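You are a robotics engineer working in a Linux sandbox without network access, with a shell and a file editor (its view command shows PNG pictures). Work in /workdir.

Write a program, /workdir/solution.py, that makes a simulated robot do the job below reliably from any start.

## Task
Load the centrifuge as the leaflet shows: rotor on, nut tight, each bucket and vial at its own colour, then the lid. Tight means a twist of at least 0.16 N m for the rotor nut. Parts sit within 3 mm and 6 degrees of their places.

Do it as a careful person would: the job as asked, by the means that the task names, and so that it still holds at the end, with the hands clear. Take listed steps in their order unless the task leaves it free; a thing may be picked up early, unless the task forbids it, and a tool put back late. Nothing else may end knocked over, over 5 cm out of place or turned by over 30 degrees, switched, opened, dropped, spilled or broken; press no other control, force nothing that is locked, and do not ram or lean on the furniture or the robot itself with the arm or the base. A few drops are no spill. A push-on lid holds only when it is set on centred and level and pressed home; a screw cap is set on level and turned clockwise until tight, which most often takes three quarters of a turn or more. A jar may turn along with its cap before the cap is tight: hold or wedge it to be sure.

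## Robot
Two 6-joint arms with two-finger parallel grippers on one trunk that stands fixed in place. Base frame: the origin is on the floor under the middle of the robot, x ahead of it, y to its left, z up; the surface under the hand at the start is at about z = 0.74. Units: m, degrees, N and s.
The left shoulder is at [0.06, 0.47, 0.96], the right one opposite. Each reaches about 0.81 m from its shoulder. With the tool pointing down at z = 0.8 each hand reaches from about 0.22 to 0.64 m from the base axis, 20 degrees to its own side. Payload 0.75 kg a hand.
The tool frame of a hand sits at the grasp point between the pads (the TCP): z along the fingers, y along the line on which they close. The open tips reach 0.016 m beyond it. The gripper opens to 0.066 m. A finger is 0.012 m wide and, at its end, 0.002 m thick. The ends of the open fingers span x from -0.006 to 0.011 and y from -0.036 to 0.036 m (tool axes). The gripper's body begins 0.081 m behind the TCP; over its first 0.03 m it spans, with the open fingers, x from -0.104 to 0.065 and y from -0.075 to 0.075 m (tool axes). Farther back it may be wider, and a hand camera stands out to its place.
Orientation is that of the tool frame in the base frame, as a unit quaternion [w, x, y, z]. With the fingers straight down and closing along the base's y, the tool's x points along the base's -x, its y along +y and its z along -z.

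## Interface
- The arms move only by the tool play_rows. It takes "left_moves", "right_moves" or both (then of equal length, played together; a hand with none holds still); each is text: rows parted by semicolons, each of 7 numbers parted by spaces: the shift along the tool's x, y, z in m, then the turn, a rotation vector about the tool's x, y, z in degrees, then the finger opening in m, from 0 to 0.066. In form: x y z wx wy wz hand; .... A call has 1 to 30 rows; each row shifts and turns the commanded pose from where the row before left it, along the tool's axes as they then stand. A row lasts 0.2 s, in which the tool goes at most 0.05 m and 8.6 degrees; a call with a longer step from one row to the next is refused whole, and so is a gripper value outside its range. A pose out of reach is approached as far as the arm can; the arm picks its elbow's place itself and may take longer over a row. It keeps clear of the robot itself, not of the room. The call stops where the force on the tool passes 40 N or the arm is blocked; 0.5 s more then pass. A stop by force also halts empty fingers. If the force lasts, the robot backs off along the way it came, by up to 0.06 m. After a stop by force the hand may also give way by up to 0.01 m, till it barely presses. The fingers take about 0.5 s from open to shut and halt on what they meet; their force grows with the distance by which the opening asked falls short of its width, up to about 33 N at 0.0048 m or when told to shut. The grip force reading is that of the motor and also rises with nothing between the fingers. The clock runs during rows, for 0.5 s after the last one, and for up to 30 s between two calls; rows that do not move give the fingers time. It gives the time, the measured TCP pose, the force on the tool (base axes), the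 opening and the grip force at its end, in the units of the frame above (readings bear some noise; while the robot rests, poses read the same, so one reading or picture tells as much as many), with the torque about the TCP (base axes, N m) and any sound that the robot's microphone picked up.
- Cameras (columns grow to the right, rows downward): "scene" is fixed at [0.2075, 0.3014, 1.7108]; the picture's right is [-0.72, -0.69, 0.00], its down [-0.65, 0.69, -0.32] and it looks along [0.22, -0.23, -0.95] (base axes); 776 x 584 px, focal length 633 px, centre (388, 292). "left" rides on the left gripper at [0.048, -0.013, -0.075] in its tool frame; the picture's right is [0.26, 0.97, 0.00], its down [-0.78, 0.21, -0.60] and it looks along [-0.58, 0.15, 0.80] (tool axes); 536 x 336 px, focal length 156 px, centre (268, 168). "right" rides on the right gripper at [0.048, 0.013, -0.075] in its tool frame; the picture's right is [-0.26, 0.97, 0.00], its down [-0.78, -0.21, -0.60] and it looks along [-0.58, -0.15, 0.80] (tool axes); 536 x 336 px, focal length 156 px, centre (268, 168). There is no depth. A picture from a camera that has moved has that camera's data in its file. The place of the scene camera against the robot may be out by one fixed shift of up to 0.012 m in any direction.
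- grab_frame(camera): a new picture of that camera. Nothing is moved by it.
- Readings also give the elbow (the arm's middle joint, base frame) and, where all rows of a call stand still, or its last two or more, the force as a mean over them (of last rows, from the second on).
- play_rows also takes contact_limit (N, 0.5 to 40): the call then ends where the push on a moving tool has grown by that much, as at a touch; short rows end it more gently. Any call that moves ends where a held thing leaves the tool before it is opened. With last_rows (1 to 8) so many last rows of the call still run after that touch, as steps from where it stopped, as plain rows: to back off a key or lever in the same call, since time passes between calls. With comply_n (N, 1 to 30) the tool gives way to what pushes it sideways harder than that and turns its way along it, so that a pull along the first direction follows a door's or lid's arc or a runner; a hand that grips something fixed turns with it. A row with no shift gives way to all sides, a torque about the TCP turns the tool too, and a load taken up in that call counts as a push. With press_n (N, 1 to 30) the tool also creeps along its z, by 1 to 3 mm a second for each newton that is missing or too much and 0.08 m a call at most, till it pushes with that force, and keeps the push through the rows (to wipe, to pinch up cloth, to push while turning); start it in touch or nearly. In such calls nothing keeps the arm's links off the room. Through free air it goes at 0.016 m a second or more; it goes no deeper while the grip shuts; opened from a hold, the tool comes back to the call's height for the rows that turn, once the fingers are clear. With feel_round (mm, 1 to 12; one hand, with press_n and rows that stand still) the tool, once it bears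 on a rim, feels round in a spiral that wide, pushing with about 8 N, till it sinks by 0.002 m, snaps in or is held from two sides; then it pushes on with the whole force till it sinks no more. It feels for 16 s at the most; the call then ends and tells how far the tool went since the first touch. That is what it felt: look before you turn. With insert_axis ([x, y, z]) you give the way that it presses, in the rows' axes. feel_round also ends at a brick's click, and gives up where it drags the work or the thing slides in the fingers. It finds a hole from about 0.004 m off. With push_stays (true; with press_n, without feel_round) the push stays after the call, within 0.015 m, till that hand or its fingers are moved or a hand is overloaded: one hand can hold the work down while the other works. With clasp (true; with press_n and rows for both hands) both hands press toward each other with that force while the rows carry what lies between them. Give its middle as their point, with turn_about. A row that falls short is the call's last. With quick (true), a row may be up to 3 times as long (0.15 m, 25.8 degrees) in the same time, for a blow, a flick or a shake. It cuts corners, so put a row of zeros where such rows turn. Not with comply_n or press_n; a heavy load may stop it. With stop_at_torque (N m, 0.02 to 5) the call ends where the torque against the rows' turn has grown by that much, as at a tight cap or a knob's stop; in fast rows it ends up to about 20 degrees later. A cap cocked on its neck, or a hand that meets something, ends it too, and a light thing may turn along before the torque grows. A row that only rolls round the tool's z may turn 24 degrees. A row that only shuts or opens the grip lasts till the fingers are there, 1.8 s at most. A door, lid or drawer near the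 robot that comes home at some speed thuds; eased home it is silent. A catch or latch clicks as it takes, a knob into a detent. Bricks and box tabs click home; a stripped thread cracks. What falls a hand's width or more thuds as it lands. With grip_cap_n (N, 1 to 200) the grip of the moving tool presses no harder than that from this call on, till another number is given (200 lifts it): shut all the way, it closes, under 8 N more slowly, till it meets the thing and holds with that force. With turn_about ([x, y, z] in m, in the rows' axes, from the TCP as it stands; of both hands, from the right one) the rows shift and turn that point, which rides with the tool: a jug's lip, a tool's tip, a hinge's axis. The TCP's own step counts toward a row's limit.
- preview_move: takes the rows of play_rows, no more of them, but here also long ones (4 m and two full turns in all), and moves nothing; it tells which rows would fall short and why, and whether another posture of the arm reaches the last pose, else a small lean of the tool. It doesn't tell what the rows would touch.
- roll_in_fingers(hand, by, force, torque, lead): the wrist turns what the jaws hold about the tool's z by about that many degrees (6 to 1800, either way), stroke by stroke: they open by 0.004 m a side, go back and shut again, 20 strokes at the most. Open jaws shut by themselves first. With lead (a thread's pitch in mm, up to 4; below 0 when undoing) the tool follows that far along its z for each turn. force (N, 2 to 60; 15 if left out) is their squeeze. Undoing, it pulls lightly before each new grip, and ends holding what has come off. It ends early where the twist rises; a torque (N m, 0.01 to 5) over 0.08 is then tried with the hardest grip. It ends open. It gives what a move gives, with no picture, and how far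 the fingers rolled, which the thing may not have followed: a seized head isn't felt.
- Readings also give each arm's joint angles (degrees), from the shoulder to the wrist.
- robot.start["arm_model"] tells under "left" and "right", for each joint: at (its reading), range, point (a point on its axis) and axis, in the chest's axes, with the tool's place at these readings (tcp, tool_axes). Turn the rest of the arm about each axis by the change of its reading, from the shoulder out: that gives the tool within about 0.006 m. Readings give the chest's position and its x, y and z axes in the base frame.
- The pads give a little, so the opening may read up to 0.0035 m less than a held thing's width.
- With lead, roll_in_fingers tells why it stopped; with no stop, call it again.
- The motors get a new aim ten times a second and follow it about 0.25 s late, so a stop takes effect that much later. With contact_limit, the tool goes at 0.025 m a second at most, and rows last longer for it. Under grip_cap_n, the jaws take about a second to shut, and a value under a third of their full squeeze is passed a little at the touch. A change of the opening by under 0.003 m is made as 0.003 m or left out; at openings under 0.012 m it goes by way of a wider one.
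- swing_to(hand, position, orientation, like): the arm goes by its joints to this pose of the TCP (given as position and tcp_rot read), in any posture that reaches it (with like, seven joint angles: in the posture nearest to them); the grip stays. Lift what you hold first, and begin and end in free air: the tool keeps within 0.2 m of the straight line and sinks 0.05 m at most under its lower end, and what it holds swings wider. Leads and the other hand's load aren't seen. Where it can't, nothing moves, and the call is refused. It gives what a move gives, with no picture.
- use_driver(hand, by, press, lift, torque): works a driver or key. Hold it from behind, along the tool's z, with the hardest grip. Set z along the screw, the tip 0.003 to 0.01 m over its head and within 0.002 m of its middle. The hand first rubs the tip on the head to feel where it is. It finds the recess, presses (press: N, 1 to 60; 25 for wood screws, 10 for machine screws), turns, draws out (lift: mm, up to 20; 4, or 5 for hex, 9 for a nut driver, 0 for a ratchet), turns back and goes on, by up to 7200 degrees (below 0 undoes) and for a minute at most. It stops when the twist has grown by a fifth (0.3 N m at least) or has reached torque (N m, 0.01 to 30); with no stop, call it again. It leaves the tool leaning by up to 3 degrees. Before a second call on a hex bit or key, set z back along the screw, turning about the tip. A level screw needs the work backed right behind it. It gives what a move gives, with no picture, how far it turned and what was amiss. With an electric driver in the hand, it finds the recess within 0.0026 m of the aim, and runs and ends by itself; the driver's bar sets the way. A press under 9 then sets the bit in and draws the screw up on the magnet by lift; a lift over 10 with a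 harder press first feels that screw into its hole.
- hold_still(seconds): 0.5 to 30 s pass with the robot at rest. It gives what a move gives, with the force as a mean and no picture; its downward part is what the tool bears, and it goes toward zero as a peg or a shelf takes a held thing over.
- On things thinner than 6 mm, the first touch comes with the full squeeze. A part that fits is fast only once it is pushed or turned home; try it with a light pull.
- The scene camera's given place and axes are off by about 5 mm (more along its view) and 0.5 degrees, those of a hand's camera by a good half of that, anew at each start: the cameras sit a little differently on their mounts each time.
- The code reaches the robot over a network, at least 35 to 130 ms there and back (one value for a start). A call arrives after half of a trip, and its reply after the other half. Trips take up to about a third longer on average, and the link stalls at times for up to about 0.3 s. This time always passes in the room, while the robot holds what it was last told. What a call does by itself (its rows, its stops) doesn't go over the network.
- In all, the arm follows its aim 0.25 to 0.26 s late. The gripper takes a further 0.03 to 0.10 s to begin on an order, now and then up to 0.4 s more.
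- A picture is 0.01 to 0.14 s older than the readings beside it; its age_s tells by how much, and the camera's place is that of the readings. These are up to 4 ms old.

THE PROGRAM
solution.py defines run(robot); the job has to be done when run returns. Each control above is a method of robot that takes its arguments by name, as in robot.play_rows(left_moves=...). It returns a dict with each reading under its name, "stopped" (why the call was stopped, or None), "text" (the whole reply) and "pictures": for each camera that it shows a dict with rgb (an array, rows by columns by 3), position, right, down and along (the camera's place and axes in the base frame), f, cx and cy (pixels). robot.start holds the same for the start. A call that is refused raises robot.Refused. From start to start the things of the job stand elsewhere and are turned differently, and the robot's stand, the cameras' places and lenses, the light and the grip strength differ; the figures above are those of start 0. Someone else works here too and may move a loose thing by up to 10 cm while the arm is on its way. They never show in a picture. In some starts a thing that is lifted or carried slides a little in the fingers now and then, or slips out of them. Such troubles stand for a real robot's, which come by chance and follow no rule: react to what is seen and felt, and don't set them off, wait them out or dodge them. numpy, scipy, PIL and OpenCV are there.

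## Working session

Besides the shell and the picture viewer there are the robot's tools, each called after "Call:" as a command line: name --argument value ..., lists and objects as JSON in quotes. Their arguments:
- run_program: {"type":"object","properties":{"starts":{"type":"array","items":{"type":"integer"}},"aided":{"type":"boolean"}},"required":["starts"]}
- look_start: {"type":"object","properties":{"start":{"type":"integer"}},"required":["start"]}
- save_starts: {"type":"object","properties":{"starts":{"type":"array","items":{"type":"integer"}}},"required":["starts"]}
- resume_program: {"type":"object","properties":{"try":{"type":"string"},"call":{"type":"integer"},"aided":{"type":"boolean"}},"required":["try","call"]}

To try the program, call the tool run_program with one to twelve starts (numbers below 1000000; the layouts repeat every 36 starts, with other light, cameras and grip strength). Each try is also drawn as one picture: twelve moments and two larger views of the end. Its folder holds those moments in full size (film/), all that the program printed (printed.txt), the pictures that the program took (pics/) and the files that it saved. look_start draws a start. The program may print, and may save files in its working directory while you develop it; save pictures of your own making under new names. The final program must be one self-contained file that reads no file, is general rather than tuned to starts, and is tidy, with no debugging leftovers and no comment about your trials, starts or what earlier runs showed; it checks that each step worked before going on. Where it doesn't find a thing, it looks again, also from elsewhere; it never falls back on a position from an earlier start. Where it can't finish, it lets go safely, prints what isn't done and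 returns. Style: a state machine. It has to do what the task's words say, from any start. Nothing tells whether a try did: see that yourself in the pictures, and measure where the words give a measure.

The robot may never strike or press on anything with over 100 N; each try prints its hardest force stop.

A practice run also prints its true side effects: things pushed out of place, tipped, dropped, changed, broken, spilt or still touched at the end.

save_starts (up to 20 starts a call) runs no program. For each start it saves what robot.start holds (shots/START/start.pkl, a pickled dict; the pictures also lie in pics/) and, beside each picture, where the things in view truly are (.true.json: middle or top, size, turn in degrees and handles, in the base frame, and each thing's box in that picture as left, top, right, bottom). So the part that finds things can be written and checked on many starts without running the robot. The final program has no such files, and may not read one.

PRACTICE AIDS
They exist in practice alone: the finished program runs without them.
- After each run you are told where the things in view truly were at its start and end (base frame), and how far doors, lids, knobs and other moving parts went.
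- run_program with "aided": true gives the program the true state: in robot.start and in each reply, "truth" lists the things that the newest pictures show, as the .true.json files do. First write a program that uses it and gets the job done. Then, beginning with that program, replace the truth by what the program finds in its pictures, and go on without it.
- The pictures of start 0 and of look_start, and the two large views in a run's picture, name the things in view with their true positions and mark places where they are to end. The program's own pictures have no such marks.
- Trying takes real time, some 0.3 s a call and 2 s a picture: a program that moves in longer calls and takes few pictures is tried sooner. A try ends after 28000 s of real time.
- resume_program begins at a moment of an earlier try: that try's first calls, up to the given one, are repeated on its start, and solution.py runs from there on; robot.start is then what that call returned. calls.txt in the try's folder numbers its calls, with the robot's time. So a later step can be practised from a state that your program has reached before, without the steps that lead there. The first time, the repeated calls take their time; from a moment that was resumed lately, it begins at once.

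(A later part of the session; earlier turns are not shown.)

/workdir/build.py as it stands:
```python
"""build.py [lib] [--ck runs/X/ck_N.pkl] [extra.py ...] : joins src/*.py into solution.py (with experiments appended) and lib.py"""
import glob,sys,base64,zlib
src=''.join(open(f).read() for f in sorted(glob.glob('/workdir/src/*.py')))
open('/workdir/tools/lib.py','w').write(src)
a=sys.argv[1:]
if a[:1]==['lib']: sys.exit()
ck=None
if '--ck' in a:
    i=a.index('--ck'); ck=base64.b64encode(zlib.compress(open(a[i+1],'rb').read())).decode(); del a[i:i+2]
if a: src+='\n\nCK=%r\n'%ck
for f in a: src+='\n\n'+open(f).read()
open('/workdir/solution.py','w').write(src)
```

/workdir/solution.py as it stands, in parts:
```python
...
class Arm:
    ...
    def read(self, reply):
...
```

```bash
cd /workdir && python build.py && python -c "import ast;ast.parse(open('solution.py').read())" && grep -nE "open\(|pickle|truth|\.save|imwrite|print\(|import " solution.py && sed -n 1,520p solution.py
```

```text
7:import itertools
8:from collections import namedtuple
9:from contextlib import suppress
10:from copy import copy
12:import cv2
13:import numpy as np
14:from scipy.spatial import ConvexHull
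1024:    """One arm: its commands, its readings, and a running estimate of how they differ from the truth."""
1662:            print(f"Not done, as {self.setbacks[-1]}. Not in place: {', '.join(missing)}.")
1664:            print("Not done: the rotor nut was not felt to be tight.")
"""Load the centrifuge as its leaflet shows: rotor, nut, buckets, vials, lid.

Everything is reckoned in the frame of the kit board (x away from the robot, y to
the left, z up from its top face), in metres and radians. Each picture is placed in
that frame by fitting the kit's known edges, which also calibrates the soft arms.
"""
import itertools
from collections import namedtuple
from contextlib import suppress
from copy import copy

import cv2
import numpy as np
from scipy.spatial import ConvexHull

DEG = np.pi / 180
EX, EY, EZ = np.eye(3)


# ---------------------------------------------------------------- geometry

def norm(v):
    return np.linalg.norm(v, axis=-1)


def unit(v):
    return v / np.maximum(norm(v), 1e-12)[..., None]


def wrap(angle, period=2 * np.pi):
    return (angle + period / 2) % period - period / 2


def rot(vector):
    return cv2.Rodrigues(np.asarray(vector, float))[0]


def rotvec(R):
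    """Rotation vector of a matrix, exact for tiny angles too."""
    v = np.array([R[2, 1] - R[1, 2], R[0, 2] - R[2, 0], R[1, 0] - R[0, 1]]) / 2
    angle = np.arctan2(norm(v), (np.trace(R) - 1) / 2)
    return unit(v) * angle if angle < 3 else cv2.Rodrigues(np.array(R))[0].ravel()


def ry(a):
    c, s = np.cos(a), np.sin(a)
    return np.array([[c, 0, s], [0, 1, 0], [-s, 0, c]])


def rz(a):
    c, s = np.cos(a), np.sin(a)
    return np.array([[c, -s, 0], [s, c, 0], [0, 0, 1]])


def between(a, b):
    """The smallest rotation that takes direction a to direction b."""
    axis = np.cross(a, b)
    return rot(unit(axis) * np.arctan2(norm(axis), a @ b))


def pose(p=(0, 0, 0), R=np.eye(3)):
    T = np.eye(4)
    T[:3, :3], T[:3, 3] = R, p
    return T


def inverse(T):
    return pose(-T[:3, :3].T @ T[:3, 3], T[:3, :3].T)


def outer(T, X):
    """Points of frame T, given in the frame that holds T."""
    return np.asarray(X) @ T[:3, :3].T + T[:3, 3]


def inner(T, X):
    """Points of the frame that holds T, given in frame T."""
    return (X - T[:3, 3]) @ T[:3, :3]


def nudged(T, step):
    """T shifted by step[:3] and turned about its own origin by step[3:]."""
    return pose(T[:3, 3] + step[:3], rot(step[3:]) @ T[:3, :3])


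def shifted(T, shift):
    return pose(T[:3, 3] + shift, T[:3, :3])


def turned(T, point, R):
    """T turned by R about a point."""
    return pose(point + R @ (T[:3, 3] - point), R @ T[:3, :3])


def gap(A, B):
    """The step that nudges A to B."""
    return np.r_[B[:3, 3] - A[:3, 3], rotvec(B[:3, :3] @ A[:3, :3].T)]


def tilt(T):
    return np.arccos(np.clip(T[2, 2], -1, 1))


def heading(T):
    return np.arctan2(T[1, 0], T[0, 0])


def variances(*spreads):
    return np.diag(np.hstack(spreads) ** 2.0)


def slab_span(start, step, low, high):
    """Where the lines start + t * step enter and leave the range from low to high."""
    step = np.where(abs(step) < 1e-12, 1e-12, step)
    a, b = (low - start) / step, (high - start) / step
    return np.minimum(a, b), np.maximum(a, b)


def corner_distance(excess):
    return norm(np.maximum(excess, 0)) + np.minimum(excess.max(-1), 0)


class Box:
    def __init__(self, xs, ys, zs):
        self.low, self.high = np.transpose([xs, ys, zs])

    def distance(self, X):
        return corner_distance(np.maximum(self.low - X, X - self.high))

    def hides(self, eye, X, reach):
        enter, leave = slab_span(eye, X - eye, self.low, self.high)
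        return np.maximum(enter.max(1), 0) < np.minimum(leave.min(1), reach)


class Tube:
    """A cylinder along z, with or without a bore."""

    def __init__(self, radius, bottom, top, bore=0.0, at=(0.0, 0.0)):
        self.radius, self.bottom, self.top, self.bore, self.at = radius, bottom, top, bore, np.array(at)

    def distance(self, X):
        r, z = norm(X[..., :2] - self.at), X[..., 2]
        radial = np.maximum(r - self.radius, self.bore - r) if self.bore else r - self.radius
        return corner_distance(np.stack([radial, np.maximum(self.bottom - z, z - self.top)], -1))

    def hides(self, eye, X, reach):
        start, step = eye[:2] - self.at, X[:, :2] - eye[:2]
        a, b = (step ** 2).sum(1) + 1e-14, step @ start
        root = np.sqrt(np.maximum(b * b - a * (start @ start - (self.radius - 2e-4) ** 2), 0))
        enter, leave = slab_span(eye[2], X[:, 2] - eye[2], self.bottom + 2e-4, self.top - 2e-4)
        enter = np.maximum(np.maximum(enter, (-b - root) / a), 0)
        leave = np.minimum(np.minimum(leave, (-b + root) / a), reach)
        widest = np.maximum(norm(start + enter[:, None] * step), norm(start + leave[:, None] * step))
        return (enter < leave) & (widest > self.bore + 2e-4)


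class Hull:
    """The convex hull of some points, grown by a margin."""

    def __init__(self, points, margin):
        planes = np.unique(ConvexHull(points).equations.round(6), axis=0)
        self.normals, self.levels = planes[:, :3], margin - planes[:, 3]

    def hides(self, eye, X, reach):
        enter, leave = slab_span(self.normals @ eye, (X - eye) @ self.normals.T, -9.0, self.levels)
        return np.maximum(enter.max(1), 0) < np.minimum(leave.min(1), reach)


# ---------------------------------------------------------------- pictures and edges

LIGHT, DARK, GREEN, RED, BLUE, GOLD, GLASS = range(7)
CHANNELS = np.float32([[1 / 3, 1 / 3, 1 / 3], [-1 / 3, -1 / 3, -1 / 3], [-1.3, 1, -.2],
                       [1, -.7, -.3], [-.8, -.2, 1], [.7, .3, -1], [0, -2, 2]])

# One row for each sample of an edge: its place, the step to the next sample along the
# edge, a direction to the side where its channel is higher, and that channel.
PLACE, ALONG, INSIDE, CHANNEL = slice(0, 3), slice(3, 6), slice(6, 9), 9


def edge_rows(X, along, inside, channel):
    return np.hstack([*np.broadcast_arrays(X, along, inside), np.full((len(X), 1), channel)])


def line(a, b, inside, channel, spacing=0.003):
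    a, b = np.array(a, float), np.array(b, float)
    n = max(int(norm(b - a) / spacing), 2)
    return edge_rows(a + (np.arange(n)[:, None] + .5) / n * (b - a), (b - a) / n, inside, channel)


def circle(radius, z, channel, at=(0, 0), within=True):
    """A level circle whose channel is higher within it, or else round it."""
    n = int(np.clip(radius * 2 * np.pi / 0.0015, 16, 150))
    a = (np.arange(n) + .5) * 2 * np.pi / n
    out = np.c_[np.cos(a), np.sin(a), 0 * a]
    return edge_rows(radius * out + [*at, z], np.cross(EZ, out) * radius * 2 * np.pi / n,
                     -out if within else out, channel)


def rectangle(xs, ys, z, channel, spacing=0.003):
    corners = np.array([(xs[i], ys[j], z) for i, j in ((0, 0), (1, 0), (1, 1), (0, 1))])
    return np.vstack([line(a, b, np.cross(EZ, unit(b - a)), channel, spacing)
                      for a, b in zip(corners, np.roll(corners, -1, 0))])


def outline(tube, eye, channel):
    """The silhouette of a cylinder as seen from eye."""
    rows = []
    for z, face_seen in ((tube.bottom, eye[2] < tube.bottom), (tube.top, eye[2] > tube.top)):
        ring = circle(tube.radius, z, channel)
        side_seen = ((eye - ring[:, PLACE]) * ring[:, INSIDE]).sum(1) < 0
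        rows.append(ring[side_seen != face_seen])
    if norm(eye[:2]) > tube.radius:
        for side in (-1, 1):
            a = np.arctan2(eye[1], eye[0]) + side * np.arccos(tube.radius / norm(eye[:2]))
            x, y = tube.radius * np.cos(a), tube.radius * np.sin(a)
            rows.append(line((x, y, tube.bottom), (x, y, tube.top), EZ, channel, 0.0015))
    rows = np.vstack(rows)
    rows[:, INSIDE] = unit([0, 0, (tube.bottom + tube.top) / 2] - rows[:, PLACE])
    return rows


def placed(T, rows):
    R = T[:3, :3].T
    return np.c_[outer(T, rows[:, PLACE]), rows[:, ALONG] @ R, rows[:, INSIDE] @ R, rows[:, CHANNEL]]


def dome(radius, eye, channel):
    """The silhouette of the lower half of a ball that rests on the origin."""
    towards = eye - EZ * radius
    share = radius / norm(towards)
    rows = placed(pose(EZ * radius + towards * share ** 2, between(EZ, unit(towards))),
                  circle(radius * np.sqrt(max(1 - share ** 2, 0)), 0, channel))
    return rows[rows[:, 2] < radius]


def hidden(solids, eye, X, reach=1.0):
    out = np.zeros(len(X), bool)
    for solid in solids:
        out |= solid.hides(eye, X, reach)
    return out


class Body:
    """Something with a pose, solids that block the view, and edges to look for."""
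    solids = ()

    def __init__(self, T):
        self.T = T

    def hides(self, eye, X):
        return hidden(self.solids, inner(self.T, eye), inner(self.T, X))

    def distance(self, X):
        X = inner(self.T, X)
        return np.min([solid.distance(X) for solid in self.solids], 0)


class View:
    """A picture, with the pose T of its camera and the bodies that may block its view."""

    def __init__(self, picture):
        rgb = np.float32(picture["rgb"])
        u, _, v = np.linalg.svd(np.c_[picture["right"], picture["down"], picture["along"]])
        self.given = pose(picture["position"], u @ v)
        self.T, self.blockers = self.given, []
        self.f, self.centre = picture["f"], np.array([picture["cx"], picture["cy"]]) - .5
        self.size = np.array(rgb.shape[1::-1])
        self.rgb = cv2.GaussianBlur(rgb, (0, 0), .6) * np.float32(np.clip(160 / np.percentile(rgb, 90), .7, 1.8))

    @property
    def eye(self):
        return self.T[:3, 3]

    def project(self, X):
        Y = inner(self.T, X)
        return self.f * Y[..., :2] / np.maximum(Y[..., 2:], 1e-3) + self.centre

    def on_level(self, pixels, z):
        """Where the rays through pixels meet the level z."""
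        flat = (pixels - self.centre) / self.f
        rays = np.concatenate([flat, np.ones_like(flat[..., :1])], -1) @ self.T[:3, :3].T
        return self.eye + rays * (z - self.eye[2]) / np.minimum(rays[..., 2:], -1e-3)

    def sees(self, X, but=None):
        u = self.project(X)
        ok = (inner(self.T, X)[:, 2] > 0.02) & (u > 3).all(1) & (u < self.size - 4).all(1)
        for body in self.blockers:
            if body is not but and ok.any():
                ok[ok] = ~body.hides(self.eye, X[ok])
        return ok

    def edges_of(self, body):
        """The body's edge samples that this view should show, some pixels apart."""
        rows = placed(body.T, body.edges(inner(body.T, self.eye)))
        rows = rows[self.sees(rows[:, PLACE] + .003 * unit(self.eye - rows[:, PLACE]), body)]
        length = norm(self.project(rows[:, PLACE] + rows[:, ALONG]) - self.project(rows[:, PLACE]))
        return rows[np.diff(np.cumsum(np.minimum(length / body.sample_pixels, 1)) // 1, prepend=0) > 0]

    def normals(self, rows):
        """Pixels of edge samples, their normals there, and the pixels gained per metre of shift."""
        X = rows[:, PLACE]
        u = self.project(X)
        tangent = unit(self.project(X + .01 * rows[:, ALONG]) - u)
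        n = tangent[:, ::-1] * [1, -1]
        n *= np.where(((self.project(X + 1e-4 * rows[:, INSIDE]) - u) * n).sum(1) < 0, -1, 1)[:, None]
        gain = np.c_[n * self.f, -(n * (u - self.centre)).sum(1)] / inner(self.T, X)[:, 2:]
        return u, n, gain @ self.T[:3, :3].T

    def rises(self, rows, u, n, offsets):
        """How steeply each sample's channel rises at all but the outermost offsets along its normal."""
        colours = 0
        for aside in (-1, 0, 1):
            at = (u + aside * n[:, ::-1] * [1, -1])[:, None] + offsets[:, None] * n[:, None]
            colours += cv2.remap(self.rgb, np.float32(at), None, cv2.INTER_CUBIC, None, cv2.BORDER_REPLICATE) / 3
        slopes, channel = colours[:, 2:] - colours[:, :-2], rows[:, CHANNEL].astype(int)
        rises = np.einsum("ijk,ik->ij", slopes, CHANNELS[channel])
        # Colour is blurred more than brightness, so brightness sharpens a colour's edge.
        return rises + (channel > DARK)[:, None] * np.clip(rises / 5, 0, 1) * abs(slopes.mean(2))


class Edges:
    """The edge samples that some views should show of some bodies; sights are pairs of the two."""

    def __init__(self, sights):
        self.groups, self.bodies, self.places, self.gain = [], [], np.zeros((0, 3)), np.zeros((0, 3))
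        for view, body in sights:
            rows = view.edges_of(body)
            if len(rows):
                u, n, gain = view.normals(rows)
                self.groups.append((view, body, rows, u, n))
                self.bodies += [body] * len(rows)
                self.places, self.gain = np.vstack([self.places, rows[:, PLACE]]), np.vstack([self.gain, gain])

    def rises(self, reach):
        """Offsets in pixels across the edges, and the rises there in units of the faintest that counts."""
        offsets = np.arange(-np.ceil(reach) - 1, np.ceil(reach) + 1.1, .5)
        rises = [view.rises(*samples, offsets) / body.faint for view, body, *samples in self.groups]
        return offsets[1:-1], np.vstack(rises)

    def nearest(self, reach):
        """For each sample, the offset of the best edge close by, and how far it can be trusted."""
        offsets, rises = self.rises(reach)
        k = np.argmax((rises * np.exp(-.5 * (offsets / reach) ** 2))[:, 1:-1], 1) + 1
        before, peak, after = (rises[np.arange(len(k)), k + d] for d in (-1, 0, 1))
        error = offsets[k] + np.clip(.25 * (before - after) / np.minimum(before - 2 * peak + after, -1e-6), -.5, .5)
        return error, np.clip(peak - .7, 0, 1) * (peak > .9 * np.maximum(before, after))


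Fit = namedtuple("Fit", "step cov hits samples")


def lever(gain, arm):
    return np.c_[gain, np.cross(arm, gain)]


def best_guess(J, offsets, rises, cov, random):
    """The step, about as large as cov allows, that brings most samples onto rising edges."""
    peaks = np.float32(np.clip(rises / 3, 0, 1) * (rises >= np.maximum(np.roll(rises, 1, 1), np.roll(rises, -1, 1))))
    root = np.linalg.cholesky(cov)
    A = J @ root
    scatter, index = np.eye(len(cov)), np.arange(len(J))
    seeds = np.zeros((1, len(cov)))
    for turn in range(7):
        blur = max(np.sqrt(np.median((A @ scatter * A).sum(1))) / (5 if turn == 0 else 3), .7)
        reach = np.arange(-int(6 * blur), int(6 * blur) + 1)
        near = np.max([np.roll(peaks, k, 1) * np.exp(-k * k / (8 * blur ** 2)) for k in reach[::max(int(blur), 1)]], 0)
        near[:, [0, -1]] = 0
        count = 2500 if turn == 0 else 600
        tries = np.vstack([seeds, seeds[random.integers(len(seeds), size=count)]
                           + random.normal(size=(count, len(cov))) @ np.linalg.cholesky(scatter).T])
        bins = np.clip(np.rint((tries @ A.T - offsets[0]) * 2).astype(int), 0, len(offsets) - 1)
        score = near[index, bins].sum(1) - (tries ** 2).sum(1) * (.2 + len(J) / 400)
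        seeds = tries[np.argsort(-score)[:12]]
        scatter = np.linalg.inv(np.eye(len(cov)) + A.T @ A / len(J) / blur ** 2 * 1.5) * .6
    return root @ seeds[0]


def align(view, fixed=(), camera_cov=None, loose=None, loose_cov=None, seed=0, witnesses=()):
    """Move the camera and one loose body, as their covariances allow, till the edges match.

    If the camera is fixed, the loose body may also be matched in other views, the witnesses.
    The result's step and cov hold six numbers for the camera, then six for the body;
    hits and samples count the edge samples of the fixed bodies, then of the loose one.
    """
    prior = np.zeros((12, 12))
    if camera_cov is not None:
        prior[:6, :6] = camera_cov
    if loose:
        prior[6:, 6:] = loose_cov
    # The unknowns are counted in standard deviations along the directions that are free.
    sizes, directions = np.linalg.eigh(prior)
    modes = directions[:, sizes > 1e-12] * np.sqrt(sizes[sizes > 1e-12])
    sights = [(view, body) for body in fixed] + [(other, loose) for other in (view, *witnesses) if loose]
    first = [view.T, loose.T if loose else None]
    weight = cov = np.eye(modes.shape[1])
    step, random = np.zeros(len(cov)), np.random.default_rng(seed)
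    hits = samples = (0, 0)
    for stage in ("search", "search", 3.0, 2.0, 1.5, 1.5):
        edges = Edges(sights)
        if len(edges.places) < 5:
            break
        mine = np.array([body is loose for body in edges.bodies])
        J = np.c_[-lever(edges.gain, edges.places - view.eye), np.zeros((len(mine), 6))]
        if loose:
            J[mine, 6:] = lever(edges.gain, edges.places - loose.T[:3, 3])[mine]
        J = J @ modes
        if stage == "search":
            spread = np.sqrt(np.percentile((J @ cov * J).sum(1), 75))
            if spread > 1.0:
                some = slice(None, None, len(J) // 350 + 1)
                offsets, rises = edges.rises(min(3 * spread + 2, 60))
                step = step + best_guess(J[some], offsets, rises[some], cov, random)
            cov = np.linalg.inv(weight + J.T @ J / len(J) / max(spread / 2, 1) ** 2)
        else:
            error, trust = edges.nearest(stage)
            change = 0 * step
            for _ in range(6):
                w = trust / (1 + ((error - J @ change) / (stage / 3)) ** 2) ** 2 / .8 ** 2
                cov = np.linalg.inv(weight + J.T @ (J * w[:, None]))
                change = cov @ (J.T @ (w * error) - step)
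            step = step + change
            good = (trust > .3) & (abs(error - J @ change) < .8)
            hits, samples = ((good & ~mine).sum(), (good & mine).sum()), ((~mine).sum(), mine.sum())
        view.T = nudged(first[0], modes[:6] @ step)
        if loose:
            loose.T = nudged(first[1], modes[6:] @ step)
    return Fit(modes @ step, modes @ cov @ modes.T, hits, samples)


def locate(view, landmarks, camera_cov, loose=None, loose_cov=None):
    """Align a view, from several random beginnings if it may be far out; None if it does not match."""
    moved = [view, *([loose] if loose else [])]
    first, best = [thing.T for thing in moved], (0, None, [thing.T for thing in moved])
    for seed in range(30 if np.trace(camera_cov[:3, :3]) > .008 ** 2 else 1):
        fit = align(view, landmarks, camera_cov, loose, loose_cov, seed)
        share = fit.hits[0] / fit.samples[0] if fit.samples[0] >= 30 else .35
        if share >= (.35 if norm(fit.step[:3]) < .007 else .5) and share > best[0]:
            best = share, fit, [thing.T for thing in moved]
        for thing, T in zip(moved, first):
            thing.T = T
        if best[0] > .7:
            break
    for thing, T in zip(moved, best[2]):
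        thing.T = T
    return best[1]


# ---------------------------------------------------------------- the kit

BOARD_ABOVE_FLOOR = 0.75
TABLE = -0.01
BOARD = Box((-.16, .16), (-.3, .3), (TABLE, 0))
SPINDLE = (.035, 0.0)
SEAT, STUD_TOP, LEDGE, RIM = .093, .128, .107, .1116
HOUSING = Box((-.09, .135), (-.1, .1), (0, .055))
BOWL = Tube(.0942, .05, RIM, at=SPINDLE)
BUCKET_RACK = Box((-.1085, -.0122), (-.2431, -.1429), (TABLE, .0187))
VIAL_RACK = Box((-.1264, -.048), (.1338, .2142), (TABLE, .0267))
BLOCKS = (HOUSING, BUCKET_RACK, VIAL_RACK)
RACK_HOLES = {"bucket": (BUCKET_RACK, .0115, list(itertools.product((-.03, -.09), (-.16, -.225)))),
              "vial": (VIAL_RACK, .0087, list(itertools.product((-.0625, -.1125), (.148, .2))))}


class Kit(Body):
    """The board with the centrifuge and the two racks."""
    faint, sample_pixels = 5.0, 4.0
    solids = (BOARD, BUCKET_RACK, VIAL_RACK, HOUSING,
              Tube(.0915, .05, LEDGE, .0797, SPINDLE), Tube(.0942, LEDGE, RIM, .0875, SPINDLE),
              Tube(.0133, .05, SEAT, at=SPINDLE), Tube(.006, SEAT, STUD_TOP, at=SPINDLE))

    def __init__(self):
        super().__init__(pose())
        rows = [circle(.0942, RIM, DARK, SPINDLE), circle(.0875, LEDGE + .001, LIGHT, SPINDLE),
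                circle(.0797, .0574, DARK, SPINDLE), circle(.0133, SEAT, LIGHT, SPINDLE)]
        for rack, radius, holes in RACK_HOLES.values():
            rows.append(rectangle(*np.c_[rack.low, rack.high][:2], rack.high[2], LIGHT))
            rows += [circle(radius, rack.high[2], DARK, at) for at in holes]
        self.rows = np.vstack(rows)
        self.border = rectangle(*np.c_[BOARD.low, BOARD.high][:2], 0, GREEN, .005)

    def edges(self, eye):
        border = self.border.copy()
        border[((eye - border[:, PLACE]) * border[:, INSIDE]).sum(1) < 0, 2] = TABLE
        rows = np.vstack([self.rows, border])
        return rows[~hidden(self.solids, eye, rows[:, PLACE] + .003 * unit(eye - rows[:, PLACE]))]


def find_kit(view, kit):
    """The pose of the robot's base in the kit's frame, from the scene camera, or None."""
    cell, cells = .005, 320
    r, g, b = np.moveaxis(view.rgb, 2, 0)
    green = np.float32((g > 1.14 * r + 2) & (g > .98 * b) & (b > .72 * g) & (g > 30))
    steps = (np.arange(cells) - (cells - 1) / 2) * cell
    grid = np.stack([*np.meshgrid(steps, steps), np.zeros((cells, cells))], -1)
    width, length = np.rint((BOARD.high - BOARD.low)[:2] / cell).astype(int)
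    view.T, best = view.given, (0, None)
    for angle in np.arange(-30, 31, 1.5) * DEG:
        frame = pose((.5, 0, BOARD_ABOVE_FLOOR), rz(angle))
        flat = cv2.remap(green, np.float32(view.project(outer(frame, grid))), None, cv2.INTER_LINEAR)
        within, around = (cv2.boxFilter(flat, -1, (width + k, length + k), normalize=False) for k in (0, 6))
        score = 2 * within - around
        at = np.unravel_index(np.argmax(score), score.shape)
        if score[at] > best[0]:
            best = score[at], frame @ pose(grid[at] - [cell / 2, cell / 2, 0])
    if best[0] < .15 * width * length:
        return None
    view.T = inverse(best[1]) @ view.given
    spread = lever(np.eye(3), view.eye) * [.01, .01, .012, .012, .012, .02]
    cov = np.vstack([spread, np.c_[np.zeros((3, 3)), np.diag([.012, .012, .02])]])
    fit = align(view, [kit], cov @ cov.T)
    if fit.hits[0] < .35 * fit.samples[0]:
        return None
    board = view.given @ inverse(view.T)
    return inverse(pose((*board[:2, 3], BOARD_ABOVE_FLOOR), rz(heading(board))))


# ---------------------------------------------------------------- the loose parts

COLOURS = {"red": RED, "blue": BLUE}
PAINTS = (RED, BLUE, GOLD, DARK)
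```

```bash
cd /workdir && sed -n 520,1020p solution.py
```

```text
PAINTS = (RED, BLUE, GOLD, DARK)


def rings(tube, count=20):
    a = np.arange(count) * 2 * np.pi / count
    return np.array([(*(tube.at + tube.radius * np.array([c, s])), z)
                     for z in (tube.bottom, tube.top) for c, s in zip(np.cos(a), np.sin(a))])


class Part(Body):
    """A part that is round about its z axis, with its origin in the middle of its foot.

    It is gripped on the last of its solids, at grip_height. It can rest on a level top
    at each of its tilts, and across the board's edge at about edge_tilt. Its patches of
    colour are (paint, strength, points round the patch). In its place its foot is at the
    level seat; it may be seen up to proud above that and astray beside it. It begins to go
    in at entry above the seat, is best let go at one of the heights let_go, and slides home
    by itself from as high as deep.
    """
    faint, sample_pixels = 5.0, 2.0
    kind, grip_height, tilts, edge_tilt, overhang, keyed = "", 0.0, (0,), 0.0, .003, False
    count, seat, entry, let_go, deep, proud, astray = 1, 0.0, 0.0, (0.0,), .009, .006, .006

    def __init__(self, T=None, colour=None):
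        super().__init__(T)
        self.colour, self.placed, self.detail, self.views = colour, False, 0.0, []
        self.height, self.width = self.solids[-1].top, 2 * self.solids[-1].radius
        self.radius = max(tube.radius for tube in self.solids)
        self.points = np.vstack([rings(tube) for tube in self.solids])

    def __str__(self):
        return f"{self.colour} {self.kind}" if self.colour else self.kind

    @property
    def middle(self):
        return outer(self.T, EZ * self.height / 2)

    @property
    def lying(self):
        return tilt(self.T) > 33 * DEG

    @property
    def by_edge(self):
        return -self.overhang < max(abs(self.T[:2, 3]) - BOARD.high[:2]) < self.radius + .004

    @property
    def flat(self):
        """Whether it surely stands upright."""
        return not self.lying and not (self.by_edge and self.edge_tilt)

    def freedom(self, shift, turn):
        """The covariance of its pose where it rests, if it may be out by a shift and a turn."""
        turns = [EZ * turn * (self.keyed or self.lying)]
        if self.lying:
            turns.append(self.T[:3, 1] * min(turn, 4 * DEG))
        elif not self.flat:
            turns += [EX * self.edge_tilt, EY * self.edge_tilt]
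        spread = np.array([np.r_[np.cross(axis, self.T[:3, 3] - self.middle), axis] for axis in turns])
        return spread.T @ spread + variances(shift, shift, .002 * (not self.flat), 0, 0, 0)

    def silhouette(self, eye, tubes, channel):
        groups = []
        for tube in tubes:
            rows = outline(tube, eye, channel)
            others = [Tube(t.radius, t.bottom, t.top) for t in tubes if t is not tube]
            groups.append(rows[~hidden(others, eye, rows[:, PLACE], np.inf)])
        return np.vstack(groups)

    def top_edges(self, eye, tube, bore=0.0):
        """Where the lit top of a tube meets its darker side, and its dark bore."""
        rim = circle(tube.radius, tube.top, LIGHT)
        rim = rim[(unit((eye - rim[:, PLACE]) * [1, 1, 0]) * rim[:, INSIDE]).sum(1) < -.3]
        rows = np.vstack([rim[:len(rim) * (not self.lying)], circle(bore, tube.top, DARK)[:99 * (bore > 0)]])
        return rows[:len(rows) * int(eye[2] > tube.top + .2 * norm(eye[:2]))]


class Rotor(Part):
    """Its blue holes lie along x and its red ones along y."""
    kind, grip_height, keyed = "rotor", .0195, True
    seat, entry, let_go = SEAT, .0235, (0.0,)
    play = variances(.0003, .0003, .0001, 0, 0, 1.5 * DEG)
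    solids = (Tube(.059, 0, .008), Tube(.016, .008, .024))
    pitch = .04
    holes = (("blue", (pitch, 0)), ("blue", (-pitch, 0)), ("red", (0, pitch)), ("red", (0, -pitch)))

    def patches(self):
        return [(COLOURS[colour], strength, rings(Tube(radius, .008, .0085, at=at)))
                for colour, at in self.holes for radius, strength in ((.0176, .7), (.0118, 0))]

    def edges(self, eye):
        rows = [circle(.059, .008, LIGHT)]
        for colour, at in self.holes:
            rows += [circle(.0176, .0085, COLOURS[colour], at), circle(.0125, .0085, COLOURS[colour], at, False)]
        rows = np.vstack(rows)
        return rows[~hidden(self.solids, eye, rows[:, PLACE])]


class Nut(Part):
    kind, grip_height, tilts, edge_tilt = "rotor nut", .0115, (0, 49 * DEG, 90 * DEG), 8 * DEG
    seat, entry, let_go, proud = SEAT + .024, .011, (.002,), .009
    solids = (Tube(.0085, 0, .005), Tube(.0126, .005, .016))

    def patches(self):
        return [(GOLD, 1, rings(tube)) for tube in self.solids]

    def edges(self, eye):
        return np.vstack([self.silhouette(eye, self.solids, GOLD), self.top_edges(eye, self.solids[1], .0028)])


class Bucket(Part):
    kind, grip_height, tilts = "bucket", .043, (0, 83 * DEG)
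    count, seat, entry, let_go, deep = 2, .066, .035, (.005, .013, .02), .025
    play = variances(.0012, .0012, 0, 0, 0, 0)
    solids = (Tube(.008, 0, .0035), Tube(.0107, .0035, .0355), Tube(.0145, .0355, .0465))

    def patches(self):
        return [(COLOURS[self.colour], 1, rings(tube)) for tube in self.solids]

    def edges(self, eye):
        rows = self.silhouette(eye, self.solids, COLOURS[self.colour])
        if self.T[2, 3] > HOUSING.high[2] + .005 and self.T[2, 3] < self.seat + .012:
            # In the rotor it stands on a ring of its own colour, which swallows its lower outline.
            rows = rows[rows[:, 2] > self.height - 1e-4]
        return np.vstack([rows, self.top_edges(eye, self.solids[2], .0086)])


class Vial(Part):
    kind, grip_height, tilts = "vial", .055, (0, 88 * DEG)
    count, seat, entry, let_go, deep = 2, .069, .043, (.003, .012, .02), .025
    solids = (Tube(.0078, 0, .0485), Tube(.0088, .0485, .0605))
    liquids = {"red": Tube(.007, .006, .04), "blue": Tube(.007, .006, .0265)}

    def patches(self):
        return [(COLOURS[self.colour], strength, rings(tube))
                for tube, strength in ((self.liquids[self.colour], .35), (self.solids[1], 1))]

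    def edges(self, eye):
        tubes, channel = (self.liquids[self.colour], self.solids[1]), COLOURS[self.colour]
        if not self.lying and any(abs(box.high[2] - self.T[2, 3]) < .004 and box.distance(self.T[:3, 3] / (1, 1, 2)) < 0
                                  for box in BLOCKS):
            # On a white top nothing but the cap stands out.
            return np.vstack([outline(tubes[1], eye, channel), self.top_edges(eye, tubes[1])])
        rows = self.silhouette(eye, tubes, channel)
        # From the side the round foot shows by its liquid, from above by its milky glass.
        foot = dome(.0072, eye, channel) if self.lying else dome(.0078, eye, LIGHT)
        return np.vstack([rows[rows[:, 2] > .0065], foot, *(self.top_edges(eye, tube) for tube in tubes)])


class Lid(Part):
    """It is clear but for its knob."""
    kind, grip_height, edge_tilt, overhang = "lid", .049, 4 * DEG, .07
    seat, entry, let_go, deep, proud, astray = .1045, .007, (-.003,), .003, .003, .0035
    solids = (Tube(.086, 0, .036), Tube(.0128, .036, .0567))

    def hides(self, eye, X):
        return self.solids[1].hides(inner(self.T, eye), inner(self.T, X), 1.0)

    def patches(self):
        return [(DARK, 1, rings(self.solids[1]))]

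    def edges(self, eye):
        return np.vstack([outline(self.solids[1], eye, DARK), outline(self.solids[0], eye, GLASS)])


# ---------------------------------------------------------------- finding parts

SEARCHED = Box((-.27, .26), (-.42, .42), (-1, 1))
FEEDER_TOP = .066
LOW_LEVELS = (0, TABLE)
ALL_LEVELS = (*LOW_LEVELS, *(box.high[2] for box in BLOCKS))
SORTS = {RED: [(Bucket, "red"), (Vial, "red")], BLUE: [(Bucket, "blue"), (Vial, "blue")],
         GOLD: [(Nut, None)], DARK: [(Lid, None)]}


def paint_maps(view):
    """How surely each pixel shows each of the PAINTS, from 0 to 1."""
    r, g, b = np.moveaxis(np.log(view.rgb + 8), 2, 0)
    size = int(view.f * .045 / max(view.eye[2] - .04, .08)) | 1
    shade = cv2.morphologyEx(g, cv2.MORPH_CLOSE, np.ones((size, size))) - g
    red = (np.minimum(r - g, r - b) - np.maximum(g - b - .15, 0) - .07) / .5
    blue = (np.minimum(b - g, b - r) - .08) / .3
    gold = (g - b - 3 * np.maximum(abs(r - g - .14) - .2, 0) - .25) / .6
    dark = (shade - 2 * np.maximum(abs(b - r - .12) - .2, 0) - 3 * np.maximum(g - r - .2, 0) - .1) / .25
    return np.clip(np.dstack([red, blue, gold, dark]), 0, 1)


def painted(view, T, patches, corner, shape):
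    """The paint maps that patches at pose T would give, in a window of the picture."""
    layers = np.zeros((len(PAINTS), *shape), np.uint8)
    for paint, strength, points in patches:
        hull = cv2.convexHull(np.int32(np.clip(view.project(outer(T, points)) - corner, -2000, 2000) * 16))
        cv2.fillConvexPoly(layers[PAINTS.index(paint)], hull, 255 * strength, cv2.LINE_8, 4)
    return cv2.GaussianBlur(np.float32(np.moveaxis(layers, 0, 2)) / 255, (0, 0), .8)


def rests(part, level, angle):
    """The poses, turned all ways, in which a part rests on a level at one of its tilts."""
    count = 16 if angle else 12 if part.keyed else 1
    for k in range(count):
        R = rz(k * (2 if angle else 1) * np.pi / count) @ ry(angle)
        yield pose(EZ * (level - (part.points @ R[2]).min()), R)


def in_rack(part):
    holes = RACK_HOLES[part.kind][2] if part.kind in RACK_HOLES else ()
    return not part.lying and abs(part.T[2, 3]) < .005 and any(norm(part.T[:2, 3] - at) < .008 for at in holes)


def plausible(part, kit):
    """Whether the part could truly rest where it is put."""
    if in_rack(part):
        return True
    X = outer(part.T, np.vstack([part.points * k for k in (1, (1, 1, .35), (.6, .6, .35), (.3, .3, .35))]))
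    if SEARCHED.distance(part.middle) > 0 or min(solid.distance(X).min() for solid in kit.solids[1:]) < -.006:
        return False
    beyond_board = max(abs(part.middle[:2]) - BOARD.high[:2])
    level = X[:, 2].min() if part.lying else part.T[2, 3]
    if level > .012:
        borne = any(abs(level - box.high[2]) < .004 and box.distance(part.middle * [1, 1, .01]) < 0 for box in BLOCKS)
        return borne and all(norm(part.middle[:2] - holes).min() > .026 for _, _, holes in RACK_HOLES.values())
    if level > TABLE / 2:
        return beyond_board < .004 + .2 * part.radius
    return beyond_board > -.007 * (not part.flat)


def push_clear(part):
    """Shift a part that seems to reach into the side of the housing or of a rack, till it only touches."""
    X = outer(part.T, part.points)
    for box in () if in_rack(part) else BLOCKS:
        within = X[box.distance(X + EZ * .004) < 0]
        if len(within):
            shifts = [*(np.eye(3) * (box.high - within.min(0)))[:2], *(np.eye(3) * (box.low - within.max(0)))[:2]]
            shift = min(shifts, key=norm)
            part.T = shifted(part.T, shift * (norm(shift) < .006))


def find_feeder(view):
    """The box that the label feeder fills, from the orange band of its label, or None."""
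    steps = np.moveaxis(np.mgrid[-.05:.3:.002, -.55:-.31:.002], 0, 2)
    pixels = np.float32(view.project(np.dstack([steps, np.full(steps.shape[:2], FEEDER_TOP)])))
    r, g, b = np.moveaxis(np.log(cv2.remap(view.rgb, pixels, None, cv2.INTER_LINEAR) + 8), 2, 0)
    band = cv2.boxFilter(np.float32((r - g > .25) & (g - b > .3)), -1, (36, 6))
    if band.max() < .3:
        return None
    x, y = steps[band > .85 * band.max()].mean(0)
    return Box((x - .085, x + .07), (y - .07, y + .073), (-.1, FEEDER_TOP))


class Search:
    """Explains the coloured blobs of a view, one after the other, as parts that rest on one of some levels."""

    def __init__(self, view, kit, known, levels):
        self.view, self.kit, self.levels, self.maps = view, kit, levels, paint_maps(view)
        view.blockers = [body for body in view.blockers if not isinstance(body, (Part, Kit))] + [kit]
        for part in known:
            self.take(part)

    def take(self, part):
        """Count what a part shows as explained, and what lies behind it as hidden."""
        cover = painted(self.view, part.T, part.patches(), 0, self.maps.shape[:2])
        self.maps[cv2.dilate(cover, np.ones((3, 3))) > .03] = 0
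        self.view.blockers.append(part)

    def window(self, corner, shape, level):
        """A window of the paint maps, and which of its pixels see down to a level."""
        maps = cv2.warpAffine(self.maps, np.float32(np.c_[np.eye(2), -corner]), shape[::-1], flags=cv2.INTER_NEAREST)
        pixels = corner + np.moveaxis(np.mgrid[:shape[0]:2, :shape[1]:2][::-1], 0, 2) + .5
        seen = self.view.sees(self.view.on_level(pixels, level).reshape(-1, 3)).reshape(pixels.shape[:2])
        seen = np.maximum(seen.repeat(2, 0).repeat(2, 1), maps[..., :-1].max(2) > .5)
        return maps * seen[..., None], np.float32(seen)

    def guesses(self, pixel, sort, colour):
        """For each way to rest, the poses in which a part best explains the paint near a pixel."""
        view, model = self.view, sort(None, colour)
        patches = model.patches()
        centre = np.mean([points.mean(0) for _, _, points in patches], 0)
        depth = max(inner(view.T, view.on_level(pixel, .03))[2], .05)
        scale = (view.f + norm(pixel - view.centre) / 3) / depth
        half = int(min(max(norm(points - centre).max() for _, _, points in patches) * scale + 3, 100))
        corner = np.int32(pixel) - 2 * half
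        maps, seen = self.window(corner, (4 * half,) * 2, centre[2])
        for level, angle in itertools.product(self.levels, model.tilts):
            found = []
            for T in rests(model, level, angle):
                middle = outer(T, centre)
                centred = shifted(T, view.on_level(pixel, middle[2]) - middle)
                cover = painted(view, centred, patches, corner + half, (2 * half,) * 2)
                overlap = np.maximum(cv2.matchTemplate(maps, cover, cv2.TM_CCORR), 0)
                expected = cv2.matchTemplate(seen, (cover ** 2).sum(2), cv2.TM_CCORR) + .05 * (cover ** 2).sum() + 1
                gains = np.where(overlap > .25 * expected, overlap ** 2 / expected, 0)
                _, gain, _, at = cv2.minMaxLoc(gains)
                found.append((gain, sort(shifted(T, view.on_level(pixel + at - half, middle[2]) - middle), colour)))
            found.sort(key=lambda guess: -guess[0])
            possible = (guess for guess in found if guess[0] > 0 and plausible(guess[1], self.kit))
            yield from itertools.islice(possible, 5 if angle else 1)

    def verified(self, gain, part):
        """Fit a guess by its edges, and tell how well it stands up."""
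        view = self.view
        pixel_size = norm(part.middle - view.eye) / view.f
        fit = align(view, loose=part, loose_cov=part.freedom(1.5 * pixel_size, 7 * DEG))
        hits, samples = fit.hits[1], fit.samples[1]
        shown = view.sees(outer(part.T, part.points[-20:]), part).mean()
        part.detail = shown * hits / max(samples, 1) / pixel_size
        if hits < max(.5 * samples, 10) or gain < 15 or shown < .3 or not plausible(part, self.kit):
            return 0
        return hits - .6 * (samples - hits) + 2 * np.sqrt(gain)

    def blobs(self, paint, level=.5):
        """The middles of a paint's blobs, the largest first."""
        _, _, stats, centres = cv2.connectedComponentsWithStats(np.uint8(self.maps[..., PAINTS.index(paint)] > level))
        pixels = stats[:, cv2.CC_STAT_AREA]
        good = (pixels >= 14) & (SEARCHED.distance(self.view.on_level(centres, .03)) < .03)
        return [centres[k] for k in 1 + np.argsort(-pixels[1:]) if good[k]]

    def knobs(self):
        """Dark spots of the size of the lid's knob."""
        view, knob = self.view, Lid.solids[1]
        size = view.f * knob.radius / max(view.eye[2] - knob.top, .08)
        level = cv2.GaussianBlur(np.log(view.rgb[..., 1] + 8), (0, 0), size / 2.5)
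        steps = [np.rint(2 * size * np.array([np.cos(a), np.sin(a)])).astype(int) for a in np.arange(12) * np.pi / 6]
        contrast = np.sort([np.roll(level, step, (0, 1)) for step in steps], 0)[2] - level
        peaks = (contrast > .1) & (contrast == cv2.dilate(contrast, np.ones((int(3 * size),) * 2)))
        pixels = np.argwhere(peaks & (self.maps[..., PAINTS.index(DARK)] > .5))[:, ::-1]
        X = view.on_level(pixels, knob.top)
        return pixels[view.sees(X) & (SEARCHED.distance(X) < 0) & (self.kit.distance(X * (1, 1, .7)) > .03)]

    def explain(self, pixel, sorts):
        """The best part for the paint at a pixel, with its score."""
        guesses = [guess for sort in sorts for guess in self.guesses(pixel, *sort)]
        guesses = [guess for guess in guesses if guess[0] > .6 * max(gain for gain, _ in guesses)]
        scored = [(self.verified(gain, part), part) for gain, part in guesses]
        return max(scored, key=lambda pair: pair[0], default=(0, None))

    def find_single(self, sort, pixels, likeliest, enough):
        """Try pixels for a part of which there is only one, from its likeliest place outward."""
        best = (0, None)
        for pixel in sorted(pixels, key=lambda pixel: norm(self.view.on_level(pixel, .03)[:2] - likeliest))[:12]:
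            best = max(best, self.explain(pixel, [(sort, None)]), key=lambda pair: pair[0])
            if best[0] > enough:
                break
        if best[1]:
            self.take(best[1])
        return [best[1]] if best[1] else []

    def find_all(self, paint):
        found, tried = [], []
        while True:
            pixel = next((p for p in self.blobs(paint) if all(norm(p - q) > 1 for q in tried)), None)
            if pixel is None:
                return found
            tried.append(pixel)
            score, part = self.explain(pixel, SORTS[paint])
            if score > 0:
                found.append(part)
                self.take(part)

    def find(self):
        found = self.find_single(Rotor, self.blobs(RED, .25), (.1, -.22), 100)
        found += self.find_all(RED) + self.find_all(BLUE) + self.find_single(Nut, self.blobs(GOLD), (-.1, .28), 30)
        return found + self.find_single(Lid, self.knobs(), (.1, .22), 80)


def colour_shown(view, part):
    """What share of a coloured part's top is bright in its colour, as an empty hole is not."""
    X = outer(part.T, rings(Tube(.38 * part.width, part.height, part.height)))
    x, y = np.rint(view.project(X[view.sees(X, part)])).astype(int).T
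    coloured = paint_maps(view)[y, x, PAINTS.index(COLOURS[part.colour])] > .3
    return (coloured & (view.rgb[y, x].max(1) > 70)).sum() / max(len(x), 10)


def recognise(view, part):
    """What share of a known part's edges a view shows, or None if it has no good sight of it.

    A good match that shows more detail than any before refines the part's pose.
    """
    distance = norm(part.middle - view.eye)
    shown = view.sees(outer(part.T, part.points[-20:]), part).mean()
    if view.f / distance < 550 or shown < .6:
        return None
    before = part.T
    fit = align(view, loose=part, loose_cov=part.freedom(.003, 5 * DEG))
    match = fit.hits[1] / max(fit.samples[1], 1)
    if match >= (.7 if part.detail else .45) and shown * match * view.f / distance > .8 * part.detail:
        part.detail = shown * match * view.f / distance
    else:
        part.T = before
    return match


def reconsider(part, kit):
    """Settle how a part rests from all the views of it, as one alone can be ambiguous."""
    middle, seen_as, views = part.middle, part.T, []
    for view in map(copy, part.views):
        view.blockers = [body for body in view.blockers
                         if not isinstance(body, Part) or norm(body.middle - middle) > .016]
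        views.append(view)
    best = (0, seen_as)
    for level, angle in itertools.product(LOW_LEVELS, part.tilts):
        for T in rests(part, level, angle):
            part.T = shifted(T, (middle - outer(T, EZ * part.height / 2)) * [1, 1, 0])
            if plausible(part, kit):
                fit = align(views[-1], loose=part, loose_cov=part.freedom(.003, 10 * DEG), witnesses=views[:-1])
                score = fit.hits[1] - .6 * (fit.samples[1] - fit.hits[1])
                best = max(best, (score * plausible(part, kit), part.T), key=lambda pair: pair[0])
    part.T = best[1]
    fit = align(views[-1], loose=part, loose_cov=part.freedom(.0015, 2 * DEG))
    if fit.hits[1] < .55 * fit.samples[1]:
        part.T, part.views = seen_as, part.views[-1:]


# ---------------------------------------------------------------- the arms

UPPER_ARM, FOREARM, HAND = np.hypot(.06, .3), .3, .2
ELBOW_OFFSET = np.arctan2(.06, .3)
JOINT_RANGE = np.array([(-170, 170), (-100, 68), (14, 172), (-168, 168), (8, 122), (-168, 168)]) * DEG
WIDEST = .066
PAD = np.array([.0027, 0, .0095])

# Sections of a finger: z, lowest and highest x, nearest and farthest y from its gripping face.
FINGER = np.array([(.0155, -.0021, .0074, 0, .0027), (-.03, -.0185, .017, .0045, .0216),
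                   (-.038, -.0213, .0265, .0053, .028), (-.048, -.025, .0305, .0063, .028),
                   (-.06, -.025, .025, .0063, .028), (-.08, -.017, .023, .0063, .04)])
GRIPPER_BOXES = (((-.016, .023), (-.076, .076), (-.103, -.08)), ((.045, .067), (-.024, .024), (-.094, -.069)),
                 ((-.106, -.052), (-.025, .025), (-.14, -.1)), ((-.032, .03), (-.035, .035), (-.21, -.11)))


def finger_points(sections, opening, side):
    return np.array([(x, side * (y + opening / 2), z) for z, x0, x1, y0, y1 in sections
                     for x, y in itertools.product((x0, (x0 + x1) / 2, x1), (y0, y1))])


def gripper_points(opening):
    """Points on the gripper in the tool's frame, and the gap that each should keep from things."""
    levels = np.array([.0155, .008, 0, -.009, -.019, -.03, -.038, -.048, -.06, -.07])
    sections = np.transpose([np.interp(-levels, -FINGER[:, 0], column) for column in FINGER.T])
    groups = [finger_points(sections, opening, side) for side in (-1, 1)]
    for box in GRIPPER_BOXES:
        groups.append(list(itertools.product(*(np.linspace(a, b, int((b - a) / .03) + 2) for a, b in box))))
    points = np.vstack(groups)
    return points, np.interp(-points[:, 2], (-.0155, .03, .09), (0, .003, .007))


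class Fingers(Body):
    faint, sample_pixels = 6.0, 2.0

    def __init__(self, T, opening):
        super().__init__(T)
        self.opening = opening
        self.solids = [Hull(finger_points(sections, opening, side), .0008)
                       for side in (-1, 1) for sections in (FINGER[:2], FINGER[1:])]
        self.solids.append(Box((-.03, .023), (-.076, .076), (-.103, -.06)))

    def edges(self, eye):
        front, back, heel = (.0074, 0, .0155), (-.0021, 0, .0155), (-.02, .0049, -.0345)
        rows = []
        for a, b in ((front, back), (back, heel), ((.0074, .0027, .0155), (.0126, .0131, -.0095))):
            for side in (-1, 1):
                ends = (np.array([a, b, (0, .003, 0)]) + [0, self.opening / 2, 0]) * [1, side, 1]
                rows.append(line(*ends[:2], unit(ends[2] - ends[:2].mean(0)), DARK, .001))
        return np.vstack(rows)


def forward(q):
    """The tool's pose and the elbow's place, from the shoulder."""
    fore = rz(q[0]) @ ry(q[1] + q[2])
    elbow = (rz(q[0]) @ ry(q[1] + ELBOW_OFFSET))[:, 2] * UPPER_ARM
    R = fore @ rz(q[3]) @ ry(q[4]) @ rz(q[5])
    return pose(elbow + fore[:, 2] * FOREARM + R[:, 2] * HAND, R), elbow


def backward(T):
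    """Joint angles for one or many tool poses from the shoulder, and how far out the wrist is."""
    R = T[..., :3, :3]
    wrist = T[..., :3, 3] - R[..., 2] * HAND
    d = norm(wrist)
    turn, lean = np.arctan2(wrist[..., 1], wrist[..., 0]), np.arctan2(norm(wrist[..., :2]), wrist[..., 2])
    a = np.arccos(np.clip((UPPER_ARM ** 2 + d * d - FOREARM ** 2) / (2 * UPPER_ARM * d), -1, 1))
    b = np.arccos(np.clip((FOREARM ** 2 + d * d - UPPER_ARM ** 2) / (2 * FOREARM * d), -1, 1))
    c, s, cf, sf = np.cos(turn), np.sin(turn), np.cos(lean + b), np.sin(lean + b)
    M = np.stack([np.stack(axis, -1) for axis in ((c * cf, s * cf, -sf), (-s, c, 0 * c), (c * sf, s * sf, cf))], -2) @ R
    return np.stack([turn, lean - a - ELBOW_OFFSET, a + b + ELBOW_OFFSET, np.arctan2(M[..., 1, 2], M[..., 0, 2]),
                     np.arccos(np.clip(M[..., 2, 2], -1, 1)), np.arctan2(M[..., 2, 1], -M[..., 2, 0])], -1), d


def quaternion_matrix(q):
    q = unit(np.array(q, float))
    return rot(unit(q[1:]) * 2 * np.arctan2(norm(q[1:]), q[0]))


def matrix_quaternion(R):
    v = rotvec(R)
    return [np.cos(norm(v) / 2), *(unit(v) * np.sin(norm(v) / 2))]


class Setback(Exception):
    """A step did not work as it should have."""


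class TorqueReached(Setback):
    """A turn ended at the torque that it was given as its limit."""
```

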